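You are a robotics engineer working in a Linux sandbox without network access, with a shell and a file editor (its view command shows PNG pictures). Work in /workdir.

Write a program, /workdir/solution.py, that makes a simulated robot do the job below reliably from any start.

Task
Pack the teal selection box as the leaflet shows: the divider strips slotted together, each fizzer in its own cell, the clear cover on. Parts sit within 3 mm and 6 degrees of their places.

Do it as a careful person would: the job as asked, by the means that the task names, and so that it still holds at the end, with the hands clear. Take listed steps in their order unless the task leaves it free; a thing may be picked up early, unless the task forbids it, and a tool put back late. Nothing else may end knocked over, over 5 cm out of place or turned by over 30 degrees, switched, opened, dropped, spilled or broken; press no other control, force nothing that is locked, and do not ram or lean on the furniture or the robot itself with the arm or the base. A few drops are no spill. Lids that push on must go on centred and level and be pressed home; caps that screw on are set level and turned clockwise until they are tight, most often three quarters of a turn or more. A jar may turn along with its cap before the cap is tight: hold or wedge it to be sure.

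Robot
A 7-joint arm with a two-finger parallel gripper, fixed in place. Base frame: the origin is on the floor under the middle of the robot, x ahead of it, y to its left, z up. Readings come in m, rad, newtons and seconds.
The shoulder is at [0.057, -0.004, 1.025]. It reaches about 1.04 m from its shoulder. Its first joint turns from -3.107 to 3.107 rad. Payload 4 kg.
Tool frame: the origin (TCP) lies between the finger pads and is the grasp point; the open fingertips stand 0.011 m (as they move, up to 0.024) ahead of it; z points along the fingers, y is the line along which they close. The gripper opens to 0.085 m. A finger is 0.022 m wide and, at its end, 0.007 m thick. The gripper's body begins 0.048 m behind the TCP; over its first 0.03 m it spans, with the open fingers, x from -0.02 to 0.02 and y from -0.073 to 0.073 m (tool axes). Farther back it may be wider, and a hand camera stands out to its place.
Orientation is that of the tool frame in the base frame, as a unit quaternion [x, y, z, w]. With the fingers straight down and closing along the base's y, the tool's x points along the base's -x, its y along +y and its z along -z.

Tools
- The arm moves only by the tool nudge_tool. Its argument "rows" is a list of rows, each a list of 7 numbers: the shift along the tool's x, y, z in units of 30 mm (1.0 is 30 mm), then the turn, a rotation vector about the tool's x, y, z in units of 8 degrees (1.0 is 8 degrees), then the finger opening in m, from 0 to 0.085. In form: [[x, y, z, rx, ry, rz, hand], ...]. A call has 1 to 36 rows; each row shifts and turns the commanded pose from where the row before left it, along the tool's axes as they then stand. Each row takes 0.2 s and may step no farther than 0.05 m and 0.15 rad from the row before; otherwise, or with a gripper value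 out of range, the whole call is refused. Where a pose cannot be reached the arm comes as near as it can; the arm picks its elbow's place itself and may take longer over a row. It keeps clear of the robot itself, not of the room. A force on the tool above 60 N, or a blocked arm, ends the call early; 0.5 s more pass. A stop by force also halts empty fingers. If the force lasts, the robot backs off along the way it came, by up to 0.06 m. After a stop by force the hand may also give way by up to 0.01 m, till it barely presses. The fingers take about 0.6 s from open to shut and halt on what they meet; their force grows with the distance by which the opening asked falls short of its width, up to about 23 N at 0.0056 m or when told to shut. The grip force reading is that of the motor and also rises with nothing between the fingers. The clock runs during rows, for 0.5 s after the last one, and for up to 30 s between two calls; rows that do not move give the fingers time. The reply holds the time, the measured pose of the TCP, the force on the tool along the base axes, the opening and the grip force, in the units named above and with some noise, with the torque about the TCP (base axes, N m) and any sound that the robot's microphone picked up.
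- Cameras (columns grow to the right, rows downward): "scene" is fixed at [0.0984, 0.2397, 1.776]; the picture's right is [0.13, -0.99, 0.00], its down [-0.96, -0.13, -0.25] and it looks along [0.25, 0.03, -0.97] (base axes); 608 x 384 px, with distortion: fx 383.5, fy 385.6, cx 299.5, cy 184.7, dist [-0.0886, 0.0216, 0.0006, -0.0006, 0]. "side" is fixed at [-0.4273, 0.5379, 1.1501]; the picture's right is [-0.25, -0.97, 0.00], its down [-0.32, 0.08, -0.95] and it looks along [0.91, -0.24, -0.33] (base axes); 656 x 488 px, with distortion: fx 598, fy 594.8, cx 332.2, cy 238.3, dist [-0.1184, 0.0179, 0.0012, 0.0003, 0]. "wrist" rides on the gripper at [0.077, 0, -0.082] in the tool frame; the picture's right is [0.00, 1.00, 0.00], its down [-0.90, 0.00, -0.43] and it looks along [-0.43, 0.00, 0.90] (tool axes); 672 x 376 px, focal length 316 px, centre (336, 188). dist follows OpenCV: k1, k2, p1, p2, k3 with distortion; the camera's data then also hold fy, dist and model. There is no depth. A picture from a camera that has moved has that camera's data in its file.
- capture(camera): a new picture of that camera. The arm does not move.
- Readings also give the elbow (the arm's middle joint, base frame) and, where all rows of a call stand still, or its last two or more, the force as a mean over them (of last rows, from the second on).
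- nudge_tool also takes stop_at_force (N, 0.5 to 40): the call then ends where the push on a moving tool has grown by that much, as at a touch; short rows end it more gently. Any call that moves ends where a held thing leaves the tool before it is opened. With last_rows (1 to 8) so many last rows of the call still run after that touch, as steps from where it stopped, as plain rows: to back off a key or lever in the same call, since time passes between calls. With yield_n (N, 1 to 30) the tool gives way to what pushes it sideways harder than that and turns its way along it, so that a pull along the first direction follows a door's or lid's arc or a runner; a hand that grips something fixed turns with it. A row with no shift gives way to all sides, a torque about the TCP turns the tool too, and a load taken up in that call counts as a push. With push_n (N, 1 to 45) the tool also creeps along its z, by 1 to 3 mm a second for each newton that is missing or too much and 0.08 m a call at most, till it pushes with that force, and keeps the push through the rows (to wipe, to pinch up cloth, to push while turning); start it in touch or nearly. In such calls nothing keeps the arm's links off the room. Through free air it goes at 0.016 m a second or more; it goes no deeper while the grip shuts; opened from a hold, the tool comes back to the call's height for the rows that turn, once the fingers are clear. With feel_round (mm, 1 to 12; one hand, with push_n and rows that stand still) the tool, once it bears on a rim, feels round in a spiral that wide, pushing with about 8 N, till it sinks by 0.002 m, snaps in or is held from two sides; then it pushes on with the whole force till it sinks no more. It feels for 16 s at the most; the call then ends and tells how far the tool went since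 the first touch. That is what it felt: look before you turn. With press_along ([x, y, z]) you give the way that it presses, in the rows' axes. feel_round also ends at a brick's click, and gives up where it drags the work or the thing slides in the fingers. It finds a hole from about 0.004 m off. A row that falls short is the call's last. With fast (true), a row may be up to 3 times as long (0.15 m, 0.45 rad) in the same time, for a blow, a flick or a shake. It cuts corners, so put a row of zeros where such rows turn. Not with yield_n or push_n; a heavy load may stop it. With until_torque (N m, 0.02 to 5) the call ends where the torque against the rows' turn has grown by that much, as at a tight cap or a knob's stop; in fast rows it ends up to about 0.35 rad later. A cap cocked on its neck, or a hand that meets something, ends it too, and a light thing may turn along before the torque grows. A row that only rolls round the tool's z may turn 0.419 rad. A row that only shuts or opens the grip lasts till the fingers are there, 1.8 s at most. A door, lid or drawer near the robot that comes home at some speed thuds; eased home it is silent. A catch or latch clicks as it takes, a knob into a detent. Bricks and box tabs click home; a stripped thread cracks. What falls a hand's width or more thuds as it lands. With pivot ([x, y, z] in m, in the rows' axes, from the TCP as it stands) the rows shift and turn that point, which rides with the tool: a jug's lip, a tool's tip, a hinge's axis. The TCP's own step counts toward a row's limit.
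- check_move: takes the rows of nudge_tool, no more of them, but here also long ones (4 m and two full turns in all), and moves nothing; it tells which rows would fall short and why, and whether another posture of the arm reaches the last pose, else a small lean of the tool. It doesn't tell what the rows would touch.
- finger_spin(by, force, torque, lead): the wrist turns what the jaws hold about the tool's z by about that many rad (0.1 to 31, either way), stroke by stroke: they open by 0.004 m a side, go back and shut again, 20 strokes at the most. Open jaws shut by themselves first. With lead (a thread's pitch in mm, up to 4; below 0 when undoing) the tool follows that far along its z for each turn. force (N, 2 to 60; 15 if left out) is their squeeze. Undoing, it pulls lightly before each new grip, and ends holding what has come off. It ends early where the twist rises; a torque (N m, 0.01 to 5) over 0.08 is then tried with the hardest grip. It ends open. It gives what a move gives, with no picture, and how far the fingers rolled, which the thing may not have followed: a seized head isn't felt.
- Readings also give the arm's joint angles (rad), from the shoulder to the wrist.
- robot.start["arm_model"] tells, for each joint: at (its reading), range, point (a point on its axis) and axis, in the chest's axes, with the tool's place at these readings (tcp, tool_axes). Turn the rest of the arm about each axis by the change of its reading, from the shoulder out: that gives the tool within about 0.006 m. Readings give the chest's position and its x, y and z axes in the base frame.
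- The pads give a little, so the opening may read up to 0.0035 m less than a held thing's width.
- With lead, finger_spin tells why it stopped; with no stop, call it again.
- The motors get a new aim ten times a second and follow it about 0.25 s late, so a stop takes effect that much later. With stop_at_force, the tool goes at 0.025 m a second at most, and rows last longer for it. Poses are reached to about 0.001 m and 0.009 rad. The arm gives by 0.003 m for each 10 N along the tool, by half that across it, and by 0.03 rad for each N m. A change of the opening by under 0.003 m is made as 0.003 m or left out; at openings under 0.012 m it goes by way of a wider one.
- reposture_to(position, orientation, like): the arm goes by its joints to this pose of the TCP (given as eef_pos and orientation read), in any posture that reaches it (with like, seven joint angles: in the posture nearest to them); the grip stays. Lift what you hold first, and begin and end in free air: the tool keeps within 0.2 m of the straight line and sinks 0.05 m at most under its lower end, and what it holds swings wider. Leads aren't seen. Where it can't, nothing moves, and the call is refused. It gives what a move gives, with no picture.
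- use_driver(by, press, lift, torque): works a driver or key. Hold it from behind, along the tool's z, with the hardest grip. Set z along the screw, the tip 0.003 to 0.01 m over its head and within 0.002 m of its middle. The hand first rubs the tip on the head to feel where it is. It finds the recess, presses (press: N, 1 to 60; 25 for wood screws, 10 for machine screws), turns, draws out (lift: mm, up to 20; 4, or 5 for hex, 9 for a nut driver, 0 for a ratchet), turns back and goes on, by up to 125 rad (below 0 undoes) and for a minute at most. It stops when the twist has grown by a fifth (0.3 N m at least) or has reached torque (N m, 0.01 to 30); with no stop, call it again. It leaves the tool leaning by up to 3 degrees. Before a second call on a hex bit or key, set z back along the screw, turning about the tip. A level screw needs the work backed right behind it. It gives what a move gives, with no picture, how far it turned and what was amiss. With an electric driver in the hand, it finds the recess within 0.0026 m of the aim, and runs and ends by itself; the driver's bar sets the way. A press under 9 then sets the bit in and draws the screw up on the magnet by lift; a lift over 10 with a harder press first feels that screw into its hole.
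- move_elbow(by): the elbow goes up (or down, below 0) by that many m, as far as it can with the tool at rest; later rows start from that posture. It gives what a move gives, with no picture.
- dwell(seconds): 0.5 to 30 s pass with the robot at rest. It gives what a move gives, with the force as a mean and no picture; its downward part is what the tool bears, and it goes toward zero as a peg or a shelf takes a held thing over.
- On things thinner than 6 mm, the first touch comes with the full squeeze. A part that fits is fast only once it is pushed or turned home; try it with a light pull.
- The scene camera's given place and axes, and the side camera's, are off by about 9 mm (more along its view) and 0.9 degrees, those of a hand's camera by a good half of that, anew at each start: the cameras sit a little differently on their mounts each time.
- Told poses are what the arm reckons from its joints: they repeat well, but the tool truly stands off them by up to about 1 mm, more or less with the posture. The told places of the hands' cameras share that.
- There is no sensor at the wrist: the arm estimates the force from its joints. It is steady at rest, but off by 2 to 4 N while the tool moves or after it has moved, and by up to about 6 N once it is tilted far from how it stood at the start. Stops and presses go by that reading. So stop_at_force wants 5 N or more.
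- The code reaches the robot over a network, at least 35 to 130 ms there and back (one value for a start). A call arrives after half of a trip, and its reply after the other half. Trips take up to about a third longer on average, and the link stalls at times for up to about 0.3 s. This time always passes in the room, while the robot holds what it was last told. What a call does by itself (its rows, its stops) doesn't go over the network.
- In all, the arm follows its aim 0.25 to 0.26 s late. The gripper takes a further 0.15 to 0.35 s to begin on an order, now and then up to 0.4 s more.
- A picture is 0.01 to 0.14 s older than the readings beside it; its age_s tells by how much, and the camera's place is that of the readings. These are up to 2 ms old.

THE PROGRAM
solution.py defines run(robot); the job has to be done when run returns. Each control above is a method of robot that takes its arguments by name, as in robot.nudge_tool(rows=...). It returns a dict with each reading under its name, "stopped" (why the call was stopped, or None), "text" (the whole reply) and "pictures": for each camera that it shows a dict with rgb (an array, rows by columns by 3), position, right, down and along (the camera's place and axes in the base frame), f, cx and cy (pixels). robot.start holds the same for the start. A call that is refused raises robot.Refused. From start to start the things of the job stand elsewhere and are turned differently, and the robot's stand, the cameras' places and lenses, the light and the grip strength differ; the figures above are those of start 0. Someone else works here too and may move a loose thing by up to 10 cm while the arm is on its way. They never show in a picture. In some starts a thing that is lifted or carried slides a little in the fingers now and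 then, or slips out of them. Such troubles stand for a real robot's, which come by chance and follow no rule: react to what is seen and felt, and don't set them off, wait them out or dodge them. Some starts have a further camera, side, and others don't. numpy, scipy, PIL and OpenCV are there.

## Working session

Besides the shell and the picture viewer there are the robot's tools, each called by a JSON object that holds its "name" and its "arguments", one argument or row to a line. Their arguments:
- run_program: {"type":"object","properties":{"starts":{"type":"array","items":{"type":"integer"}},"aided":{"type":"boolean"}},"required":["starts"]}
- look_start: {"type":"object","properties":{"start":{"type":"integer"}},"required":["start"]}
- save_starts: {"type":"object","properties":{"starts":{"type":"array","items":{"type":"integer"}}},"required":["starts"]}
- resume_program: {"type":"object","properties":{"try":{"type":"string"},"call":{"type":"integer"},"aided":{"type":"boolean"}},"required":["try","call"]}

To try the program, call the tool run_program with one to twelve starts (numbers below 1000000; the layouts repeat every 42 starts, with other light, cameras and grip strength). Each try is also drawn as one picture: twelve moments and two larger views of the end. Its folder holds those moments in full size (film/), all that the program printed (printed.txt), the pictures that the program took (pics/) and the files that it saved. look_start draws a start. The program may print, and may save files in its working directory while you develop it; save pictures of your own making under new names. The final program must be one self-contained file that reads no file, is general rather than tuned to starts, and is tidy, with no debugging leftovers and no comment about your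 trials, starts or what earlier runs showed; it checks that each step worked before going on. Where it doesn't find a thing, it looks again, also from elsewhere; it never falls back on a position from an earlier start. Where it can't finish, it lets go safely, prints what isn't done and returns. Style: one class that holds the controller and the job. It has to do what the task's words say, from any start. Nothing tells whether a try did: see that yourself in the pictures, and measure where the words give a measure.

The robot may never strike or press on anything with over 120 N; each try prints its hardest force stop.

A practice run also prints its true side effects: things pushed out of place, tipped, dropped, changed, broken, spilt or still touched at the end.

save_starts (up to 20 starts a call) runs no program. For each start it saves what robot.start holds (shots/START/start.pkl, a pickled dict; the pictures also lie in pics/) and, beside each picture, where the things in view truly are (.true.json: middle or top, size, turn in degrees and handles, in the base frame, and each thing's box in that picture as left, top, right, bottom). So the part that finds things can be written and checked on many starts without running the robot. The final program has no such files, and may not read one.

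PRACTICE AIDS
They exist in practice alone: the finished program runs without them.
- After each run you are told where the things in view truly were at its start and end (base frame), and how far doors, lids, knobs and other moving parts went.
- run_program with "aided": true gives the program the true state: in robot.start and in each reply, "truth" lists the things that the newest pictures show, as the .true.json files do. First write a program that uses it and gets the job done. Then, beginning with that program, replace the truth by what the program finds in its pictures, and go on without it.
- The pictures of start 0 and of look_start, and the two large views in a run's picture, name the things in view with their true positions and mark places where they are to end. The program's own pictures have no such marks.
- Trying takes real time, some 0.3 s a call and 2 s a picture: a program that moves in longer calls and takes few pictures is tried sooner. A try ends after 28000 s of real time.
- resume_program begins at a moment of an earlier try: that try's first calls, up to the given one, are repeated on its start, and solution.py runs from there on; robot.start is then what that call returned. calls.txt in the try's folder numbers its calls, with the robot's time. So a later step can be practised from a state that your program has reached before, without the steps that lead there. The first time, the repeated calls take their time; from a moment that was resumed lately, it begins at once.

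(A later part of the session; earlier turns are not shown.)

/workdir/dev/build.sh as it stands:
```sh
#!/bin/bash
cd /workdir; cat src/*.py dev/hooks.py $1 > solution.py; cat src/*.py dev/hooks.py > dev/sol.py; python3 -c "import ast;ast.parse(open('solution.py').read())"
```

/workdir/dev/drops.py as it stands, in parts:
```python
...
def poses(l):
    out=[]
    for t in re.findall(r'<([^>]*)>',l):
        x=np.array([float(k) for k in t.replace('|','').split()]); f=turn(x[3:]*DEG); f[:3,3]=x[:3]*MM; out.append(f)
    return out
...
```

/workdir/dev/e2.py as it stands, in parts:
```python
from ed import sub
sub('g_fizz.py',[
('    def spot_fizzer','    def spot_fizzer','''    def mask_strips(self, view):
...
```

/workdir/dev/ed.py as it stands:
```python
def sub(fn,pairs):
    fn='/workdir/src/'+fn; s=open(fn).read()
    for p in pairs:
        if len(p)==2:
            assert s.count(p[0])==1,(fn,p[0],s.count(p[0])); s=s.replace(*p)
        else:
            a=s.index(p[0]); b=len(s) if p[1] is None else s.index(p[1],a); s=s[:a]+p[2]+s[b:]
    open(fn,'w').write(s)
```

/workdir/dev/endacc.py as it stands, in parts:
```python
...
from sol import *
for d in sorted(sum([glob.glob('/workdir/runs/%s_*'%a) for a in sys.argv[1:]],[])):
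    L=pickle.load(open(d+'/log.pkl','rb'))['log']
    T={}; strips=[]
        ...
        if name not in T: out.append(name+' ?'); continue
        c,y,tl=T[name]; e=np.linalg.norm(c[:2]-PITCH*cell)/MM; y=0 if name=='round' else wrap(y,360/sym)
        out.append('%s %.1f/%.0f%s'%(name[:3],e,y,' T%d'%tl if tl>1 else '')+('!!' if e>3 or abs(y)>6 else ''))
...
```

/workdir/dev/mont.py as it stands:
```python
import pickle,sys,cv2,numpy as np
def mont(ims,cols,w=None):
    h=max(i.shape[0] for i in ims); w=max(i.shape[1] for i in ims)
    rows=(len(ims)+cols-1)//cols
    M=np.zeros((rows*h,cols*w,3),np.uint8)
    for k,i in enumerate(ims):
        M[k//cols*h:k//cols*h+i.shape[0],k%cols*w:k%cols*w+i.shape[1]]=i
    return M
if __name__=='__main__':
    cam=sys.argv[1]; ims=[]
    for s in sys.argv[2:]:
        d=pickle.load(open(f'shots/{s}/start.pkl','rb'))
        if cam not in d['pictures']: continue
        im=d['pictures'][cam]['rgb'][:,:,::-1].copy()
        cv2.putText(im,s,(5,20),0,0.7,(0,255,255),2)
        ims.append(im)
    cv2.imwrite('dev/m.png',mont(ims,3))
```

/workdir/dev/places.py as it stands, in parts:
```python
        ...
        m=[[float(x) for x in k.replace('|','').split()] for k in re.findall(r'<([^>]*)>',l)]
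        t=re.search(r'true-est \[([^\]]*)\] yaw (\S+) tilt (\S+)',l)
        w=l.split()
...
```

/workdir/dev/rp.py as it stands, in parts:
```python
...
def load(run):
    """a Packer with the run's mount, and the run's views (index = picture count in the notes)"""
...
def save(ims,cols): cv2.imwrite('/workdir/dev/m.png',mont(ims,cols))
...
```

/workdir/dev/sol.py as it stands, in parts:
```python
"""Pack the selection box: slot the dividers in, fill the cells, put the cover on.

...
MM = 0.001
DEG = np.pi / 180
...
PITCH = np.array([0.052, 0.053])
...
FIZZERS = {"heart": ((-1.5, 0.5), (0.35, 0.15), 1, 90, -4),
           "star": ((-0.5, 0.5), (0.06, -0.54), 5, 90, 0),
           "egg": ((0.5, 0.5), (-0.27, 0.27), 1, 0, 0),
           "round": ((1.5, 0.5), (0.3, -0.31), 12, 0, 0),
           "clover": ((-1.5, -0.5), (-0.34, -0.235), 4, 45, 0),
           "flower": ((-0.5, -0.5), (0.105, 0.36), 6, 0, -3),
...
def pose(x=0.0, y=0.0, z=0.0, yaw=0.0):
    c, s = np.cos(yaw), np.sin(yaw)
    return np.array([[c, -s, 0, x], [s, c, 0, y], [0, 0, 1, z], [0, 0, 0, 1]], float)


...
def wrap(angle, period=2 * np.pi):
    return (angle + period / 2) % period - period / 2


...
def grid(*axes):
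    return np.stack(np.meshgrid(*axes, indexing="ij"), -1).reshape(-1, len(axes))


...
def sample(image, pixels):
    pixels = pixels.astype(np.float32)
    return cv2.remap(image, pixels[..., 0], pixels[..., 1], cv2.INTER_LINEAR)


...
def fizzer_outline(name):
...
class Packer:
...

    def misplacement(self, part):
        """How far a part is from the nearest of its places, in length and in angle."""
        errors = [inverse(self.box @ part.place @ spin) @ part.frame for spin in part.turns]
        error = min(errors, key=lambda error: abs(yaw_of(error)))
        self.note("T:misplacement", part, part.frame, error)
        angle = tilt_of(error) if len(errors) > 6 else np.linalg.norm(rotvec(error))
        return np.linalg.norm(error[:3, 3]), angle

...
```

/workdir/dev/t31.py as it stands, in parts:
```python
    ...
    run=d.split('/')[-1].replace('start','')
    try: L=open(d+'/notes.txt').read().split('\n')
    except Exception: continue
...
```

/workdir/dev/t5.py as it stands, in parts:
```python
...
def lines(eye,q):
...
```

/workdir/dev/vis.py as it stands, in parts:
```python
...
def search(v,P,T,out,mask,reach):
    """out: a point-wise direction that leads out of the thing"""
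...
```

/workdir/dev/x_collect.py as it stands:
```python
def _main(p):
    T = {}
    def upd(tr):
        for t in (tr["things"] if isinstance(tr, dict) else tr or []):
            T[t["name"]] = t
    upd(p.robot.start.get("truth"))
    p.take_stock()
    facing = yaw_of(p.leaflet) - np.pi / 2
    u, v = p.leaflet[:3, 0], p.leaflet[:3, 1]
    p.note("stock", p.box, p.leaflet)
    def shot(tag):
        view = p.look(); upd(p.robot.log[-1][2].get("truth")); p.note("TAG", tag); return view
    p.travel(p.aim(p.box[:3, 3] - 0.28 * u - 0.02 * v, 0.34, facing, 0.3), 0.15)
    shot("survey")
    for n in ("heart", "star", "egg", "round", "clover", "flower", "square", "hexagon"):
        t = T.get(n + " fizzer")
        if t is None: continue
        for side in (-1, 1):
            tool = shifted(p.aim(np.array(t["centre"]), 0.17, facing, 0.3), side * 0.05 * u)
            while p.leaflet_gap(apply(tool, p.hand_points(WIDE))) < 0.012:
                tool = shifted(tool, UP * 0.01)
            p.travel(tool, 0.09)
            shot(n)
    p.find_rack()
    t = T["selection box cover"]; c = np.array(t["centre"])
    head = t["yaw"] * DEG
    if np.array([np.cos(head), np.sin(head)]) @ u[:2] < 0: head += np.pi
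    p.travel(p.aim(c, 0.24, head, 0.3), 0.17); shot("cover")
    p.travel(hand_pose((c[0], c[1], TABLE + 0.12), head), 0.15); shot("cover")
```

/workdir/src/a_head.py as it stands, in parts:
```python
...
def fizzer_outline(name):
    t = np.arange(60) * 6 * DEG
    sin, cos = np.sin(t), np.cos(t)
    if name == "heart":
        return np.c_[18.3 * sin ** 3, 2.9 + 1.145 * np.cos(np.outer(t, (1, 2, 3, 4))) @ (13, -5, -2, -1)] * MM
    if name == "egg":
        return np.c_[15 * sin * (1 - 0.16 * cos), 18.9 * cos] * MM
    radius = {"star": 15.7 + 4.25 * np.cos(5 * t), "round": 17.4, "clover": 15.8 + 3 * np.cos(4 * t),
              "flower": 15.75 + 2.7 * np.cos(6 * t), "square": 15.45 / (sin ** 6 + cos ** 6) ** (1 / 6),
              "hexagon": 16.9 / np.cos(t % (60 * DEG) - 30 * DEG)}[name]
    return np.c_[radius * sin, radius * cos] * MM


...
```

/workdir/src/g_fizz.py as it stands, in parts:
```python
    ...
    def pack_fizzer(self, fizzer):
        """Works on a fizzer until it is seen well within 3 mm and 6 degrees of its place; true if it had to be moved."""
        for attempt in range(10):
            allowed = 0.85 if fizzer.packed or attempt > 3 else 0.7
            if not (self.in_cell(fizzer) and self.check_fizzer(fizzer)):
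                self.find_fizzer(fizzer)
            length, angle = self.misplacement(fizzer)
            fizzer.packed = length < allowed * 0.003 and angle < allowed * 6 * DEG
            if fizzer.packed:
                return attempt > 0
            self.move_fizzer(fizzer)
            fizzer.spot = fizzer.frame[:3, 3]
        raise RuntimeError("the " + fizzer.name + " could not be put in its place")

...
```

View /workdir/dev/m.png

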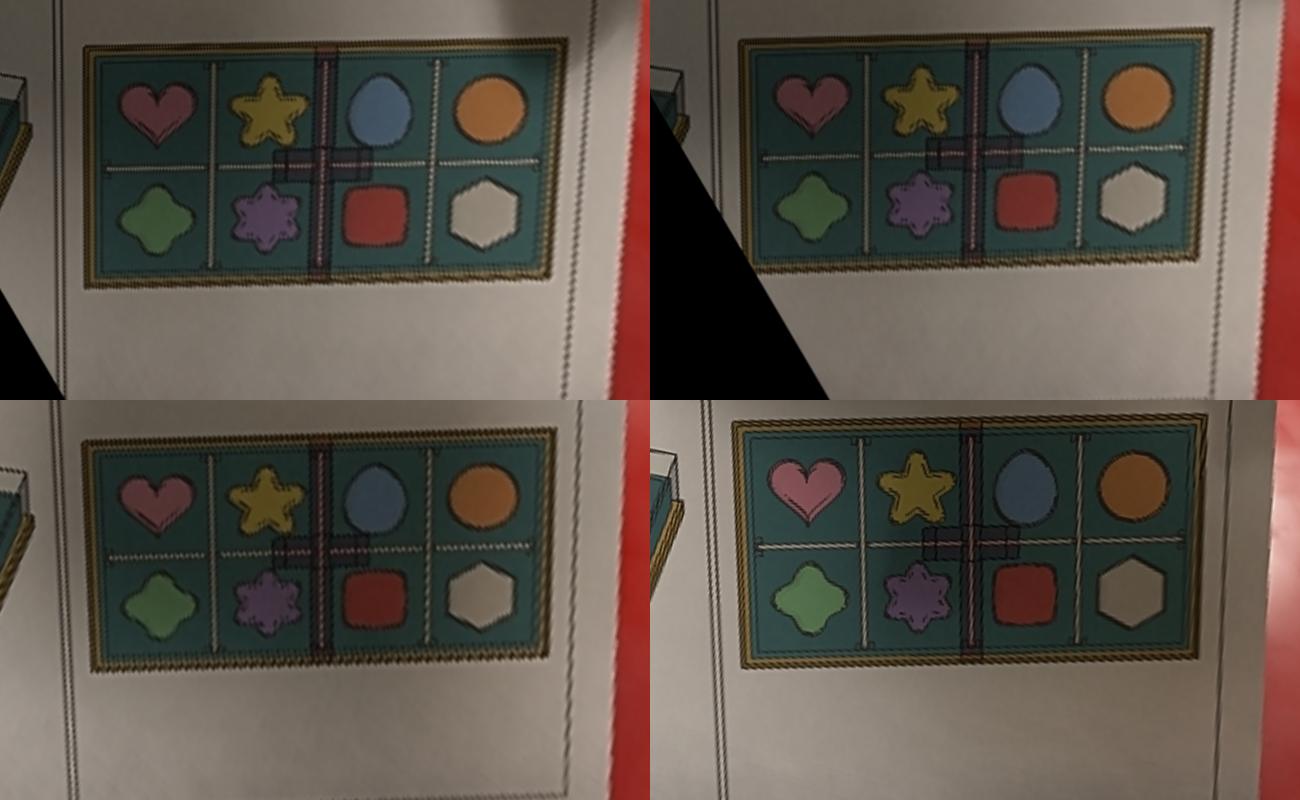

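```bash
cd /workdir/dev; cat > t33.py <<'E'
from rp import *
from scipy.ndimage import map_coordinates
ims=[]
C={11:[(83,44),(569,36),(550,280),(84,290)],12:[(88,39),(563,26),(549,264),(92,276)],13:[(81,40),(558,26),(549,259),(91,274)],14:[(81,21),(558,12),(549,260),(92,270)]}
S=5
for i,c in C.items():
    im=cv2.imread('leaf%d.png'%i)
    # refine the outer border: paper -> dark
    g=cv2.GaussianBlur(im[:,:,0].astype(float),(0,0),1.5); c=np.array(c,float); lines=[]
    for k in range(4):
        a,b=c[k],c[(k+1)%4]; t=(b-a)/np.linalg.norm(b-a); n=np.array([t[1],-t[0]]); P=[]
        for s in np.linspace(.12,.88,60):
            o=a+(b-a)*s; d=np.arange(-6,6,.25); v=map_coordinates(g,(o+d[:,None]*n).T[::-1],order=1); P.append(o+n*(d[np.diff(v).argmax()]+.125))
        vx,vy,x,y=cv2.fitLine(np.float32(P),cv2.DIST_HUBER,0,.01,.01).ravel(); lines.append(np.cross([x,y,1],[x+vx,y+vy,1]))
    c=[np.cross(lines[k-1],lines[k]) for k in range(4)]; c=np.float32([x[:2]/x[2] for x in c])
    dst=np.float32([(-112.5,61.5),(112.5,61.5),(112.5,-61.5),(-112.5,-61.5)]); topx=lambda q:(q*(1,-1)+(120,68))*S
    out=cv2.warpPerspective(im,cv2.getPerspectiveTransform(c,np.float32(topx(dst))),(240*S,136*S),flags=cv2.INTER_CUBIC)
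    f=cv2.GaussianBlur(out.astype(np.float32),(0,0),2); res=[]
    for name,(cell,*_) in FIZZERS.items():
        o=fizzer_outline(name)/MM; mid=PITCH*cell/MM; t=np.roll(o,-1,0)-np.roll(o,1,0); n=t[:,::-1]*(-1,1); n/=np.linalg.norm(n,axis=1,keepdims=True); n*=np.sign((n*o).sum(1).mean())
        inner=sample(f,topx(mid+o*.3)[None]).mean((0,1)); best=[]
        like=-np.linalg.norm(f-inner,axis=2).clip(0,45)
        for dx,dy in grid(np.arange(-4,4,.1),np.arange(-4,4,.1)):
            q=mid+(dx,dy)+o; best.append(((sample(like,topx(q-2*n)[None])-sample(like,topx(q+.7*n)[None])).mean(),dx,dy))
        b=np.array(best); w=np.maximum(b[:,0]-.93*b[:,0].max(),0); dx,dy=(w@b[:,1:])/w.sum(); res.append('%s %.1f %.1f'%(name,dx,dy))
        cv2.polylines(out,[np.int32(topx(mid+o)*8)],True,(255,255,0),1,cv2.LINE_AA,3)
    print(i,' | '.join(res)); ims.append((out*1.5).clip(0,255).astype(np.uint8))
save(ims[3:],1)
E
python3 t33.py
```

```text
11 heart 0.2 -2.1 | star 1.9 -0.3 | egg 0.6 -0.2 | round -0.1 -1.2 | clover 0.8 -0.3 | flower 0.6 -0.2 | square 0.3 -0.3 | hexagon 1.2 -1.2
12 heart 0.4 -2.0 | star 1.2 -1.1 | egg 0.6 0.4 | round 1.4 -0.4 | clover 0.5 -0.3 | flower 0.3 -0.1 | square 0.4 -0.3 | hexagon 1.6 -1.1
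13 heart 0.1 -2.1 | star 0.7 -1.0 | egg 0.3 -0.2 | round 1.1 0.0 | clover 0.6 -0.3 | flower 0.4 -0.3 | square 0.3 -0.1 | hexagon -0.3 -2.1
14 heart 0.3 -2.0 | star 0.8 -0.9 | egg 0.1 -0.2 | round 0.1 -0.2 | clover 0.3 -0.3 | flower 0.3 0.0 | square 0.2 -0.2 | hexagon -0.5 -0.7
```

View /workdir/dev/m.png

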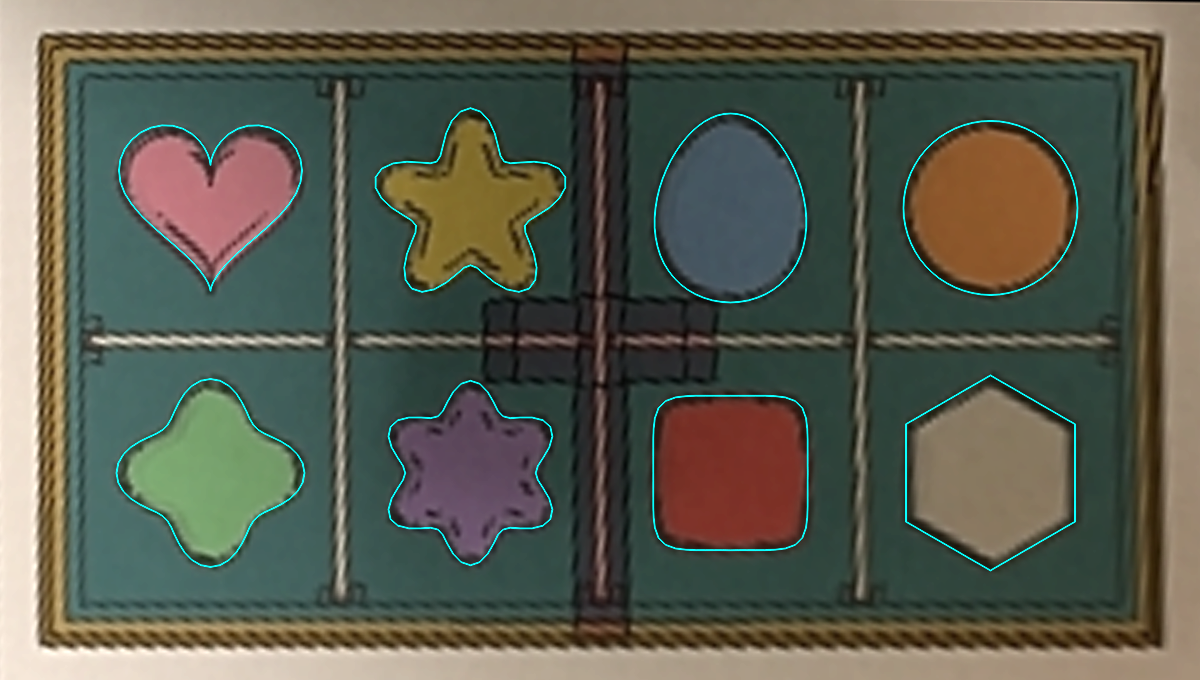

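```bash
cd /workdir/dev; python3 - <<'E'
s=open('t33.py').read()
a=s.index("        inner=sample"); b=s.index("        cv2.polylines")
s=s[:a]+'''        lg=np.log(f.sum(2)+5); ridge=(cv2.GaussianBlur(lg,(0,0),6)-lg).astype(np.float32); best=[]
        for dx,dy,e in grid(np.arange(-3,3,.1),np.arange(-4,3,.1),(-1,-.6,-.2)):
            best.append((sample(ridge,topx(mid+(dx,dy)+o+e*n)[None]).mean(),dx,dy,e))
        b=np.array(best); w=np.maximum(b[:,0]-.85*b[:,0].max(),0); dx,dy,e=(w@b[:,1:])/w.sum(); res.append('%s %.1f %.1f'%(name[:4],dx,dy))
        mid=mid+(0,-1.8*(name=='heart'))
'''+s[b:]
open('t34.py','w').write(s)
E
python3 t34.py; python3 - <<'E'
import sys; sys.path.insert(0,'/workdir/dev')
from sol import *
o=fizzer_outline('heart')/MM; m=cv2.moments(np.float32(o)); print('area centroid',m['m01']/m['m00'],'mean',o.mean(0),o.min(0),o.max(0))
o=fizzer_outline('egg')/MM; m=cv2.moments(np.float32(o)); print('egg centroid',m['m01']/m['m00'])
E
```

```text
11 hear 0.2 -1.2 | star 0.4 -0.4 | egg 0.2 -0.1 | roun 0.2 -0.2 | clov 0.6 -0.2 | flow 0.4 -0.1 | squa 0.3 -0.2 | hexa 0.2 -0.2
12 hear 0.3 -1.1 | star 0.2 -0.1 | egg 0.3 -0.1 | roun 0.2 -0.1 | clov 0.2 -0.2 | flow 0.2 -0.1 | squa 0.1 -0.1 | hexa 0.1 -0.1
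13 hear 0.1 -1.3 | star 0.4 -0.7 | egg 0.2 -0.2 | roun 0.1 -0.3 | clov 0.4 -0.1 | flow 0.2 -0.2 | squa 0.0 -0.1 | hexa 0.1 -0.2
14 hear 0.1 -1.1 | star 0.3 -0.2 | egg 0.1 -0.2 | roun -0.0 -0.1 | clov 0.4 -0.2 | flow 0.2 -0.1 | squa 0.1 -0.0 | hexa 0.2 -0.1
area centroid 3.8212588520082327 mean [4.03612329e-17 2.90000000e+00] [-18.3   -16.565] [18.3        16.52254965]
egg centroid -0.7532390781161729
```

```bash
cd /workdir/dev; cat > t35.py <<'E'
import sys,glob,pickle,re,numpy as np
from sol import *
R=[];Y={};E={};N=0;SL=[]
for d in sorted(sum([glob.glob('/workdir/runs/%s_*'%a) for a in sys.argv[1:]],[])):
    notes=open(d+'/notes.txt').read().split('\n'); L=pickle.load(open(d+'/log.pkl','rb'))['log']
    last={}; seq={}
    for l in notes:
        w=l.split()
        if len(w)>3 and w[1]=='misplacement' and w[3]=='fizzer':
            m=[[float(x) for x in k.replace('|','').split()] for k in re.findall(r'<([^>]*)>',l)]; last[w[2]]=(m[0],m[1],int(w[0].split('/')[0]),float(re.search(r'yaw (\S+)',l).group(1)) if 'yaw' in l else np.nan)
            seq.setdefault(w[2],[]).append((np.hypot(*m[1][:2]),abs(m[1][5]),abs(m[1][2])))
    if len(last)<8 or max(np.hypot(*v[1][:2]) for v in last.values())>4: continue
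    n=max(v[2] for v in last.values()); T={}
    for nm,k,o in L[:n]:
        t=o.get('truth') if nm=='capture' else None
        for x in (t['things'] if isinstance(t,dict) else t or []): T[x['name'].split()[0] if 'fizzer' in x['name'] or x['name']!='selection box cover' else 'cover']=x
    A=[];B=[]
    for name,(cell,_,sym,_,_) in FIZZERS.items():
        fr,e,_,dy=last[name]; x=T[name]; c=np.array(x['centre'][:2])/MM
        if name=='star': c-=pose(yaw=x['yaw']*DEG)[:2,:2]@(0,1.65)
        by=T['selection']['yaw']; k=round(wrap(fr[5]-by,360)/(360/sym))*360/sym
        A.append(PITCH*cell/MM+pose(yaw=k*DEG)[:2,:2]@e[:2]); B.append(c); Y.setdefault(name,[]).append(dy if name!='round' else 0); E.setdefault(name,[]).append((np.hypot(*e[:2]),abs(e[5]) if name!='round' else 0))
        s=seq[name]; SL+=[(name,a[0],a[1],b[0],b[1]) for a,b in zip(s,s[1:]) if a[0]<8 and a[2]<1 and (a[0]>2.1 or a[1]>4.2 and name!='round')]
    A=np.array(A+[(0,0)]);B=np.array(B+[np.array(T['selection']['centre'][:2])/MM])
    f=lambda q:(A@pose(yaw=q[2])[:2,:2].T+q[:2]-B).ravel()
    q=least_squares(f,[*B[-1],by*DEG]).x; R.append(f(q).reshape(-1,2)@pose(yaw=q[2])[:2,:2])
R=np.array(R); np.set_printoptions(precision=2,suppress=True); print(len(R),'runs; est-true in box axes')
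for i,n in enumerate(list(FIZZERS)+['box']): print(n,R[:,i].mean(0),R[:,i].std(0),'max %.1f'%np.linalg.norm(R[:,i],axis=1).max(),'' if n=='box' else 'yaw err %.1f+-%.1f max %.1f'%(np.nanmean(Y[n]),np.nanstd(Y[n]),np.nanmax(np.abs(Y[n])))+'  left: %s p90 %s'%(np.mean(E[n],0),np.percentile(E[n],90,axis=0)))
print(len(SL),'corrections'); print('; '.join('%s %.1f/%.0f>%.1f/%.0f'%s for s in SL))
E
python3 t35.py 025 027
```

```text
21 runs; est-true in box axes
heart [-0.16 -0.02] [0.24 0.22] max 0.6 yaw err -0.0+-0.3 max 0.5  left: [1.  0.8] p90 [1.82 2.38]
star [0.02 0.01] [0.21 0.32] max 0.7 yaw err 0.0+-0.4 max 0.7  left: [1.16 2.18] p90 [1.84 3.36]
egg [0.05 0.12] [0.26 0.29] max 0.6 yaw err 0.2+-0.4 max 0.9  left: [0.88 1.55] p90 [1.6  2.68]
round [0.13 0.04] [0.32 0.2 ] max 0.8 yaw err 0.0+-0.0 max 0.0  left: [0.78 0.  ] p90 [1.34 0.  ]
clover [-0.11 -0.05] [0.27 0.24] max 0.8 yaw err -0.1+-0.3 max 0.5  left: [0.7  0.74] p90 [1.12 1.28]
flower [0.02 0.01] [0.26 0.27] max 0.6 yaw err -0.0+-0.3 max 0.6  left: [0.57 0.59] p90 [0.82 1.43]
square [ 0.05 -0.04] [0.23 0.29] max 0.6 yaw err 0.0+-0.3 max 0.9  left: [0.6 1.1] p90 [0.94 2.17]
hexagon [ 0.13 -0.14] [0.19 0.18] max 0.6 yaw err -0.1+-0.3 max 0.7  left: [0.7  0.57] p90 [1.34 1.36]
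box [-0.12  0.07] [0.26 0.26] max 0.5 
16 corrections
star 3.1/7>0.9/1; egg 1.9/6>0.7/1; heart 6.5/1>0.6/3; egg 1.4/5>0.6/1; heart 3.0/1>0.4/1; heart 6.7/1>0.8/0; egg 1.6/12>0.8/1; clover 6.4/1>1.7/0; heart 2.2/1>0.6/0; star 5.3/8>0.1/1; star 2.7/2>2.2/2; star 2.2/2>0.3/0; round 2.7/2>0.9/2; square 0.2/66>99.3/0; heart 7.6/8>1.2/1; square 5.4/66>121.6/17
```

```bash
cd /workdir/dev; cat > e1.py <<'E'
from ed import sub
sub('a_head.py',[("2.9 + 1.145","1.9 + 1.145")])
sub('g_fizz.py',[("allowed = 0.85 if fizzer.packed or attempt > 3 else 0.7","allowed = 0.8 if fizzer.packed or attempt > 3 else 0.62")])
E
python3 e1.py; sed -i "s/        c,y,tl=T\[name\]; e=/        c,y,tl=T[name]; c=c-pose(yaw=y*DEG)[:3,:3]@(0,{'heart':-1,'star':1.65}.get(name,0)*MM,0); e=/" endacc.py; ./build.sh
```

```text
(no output)
```

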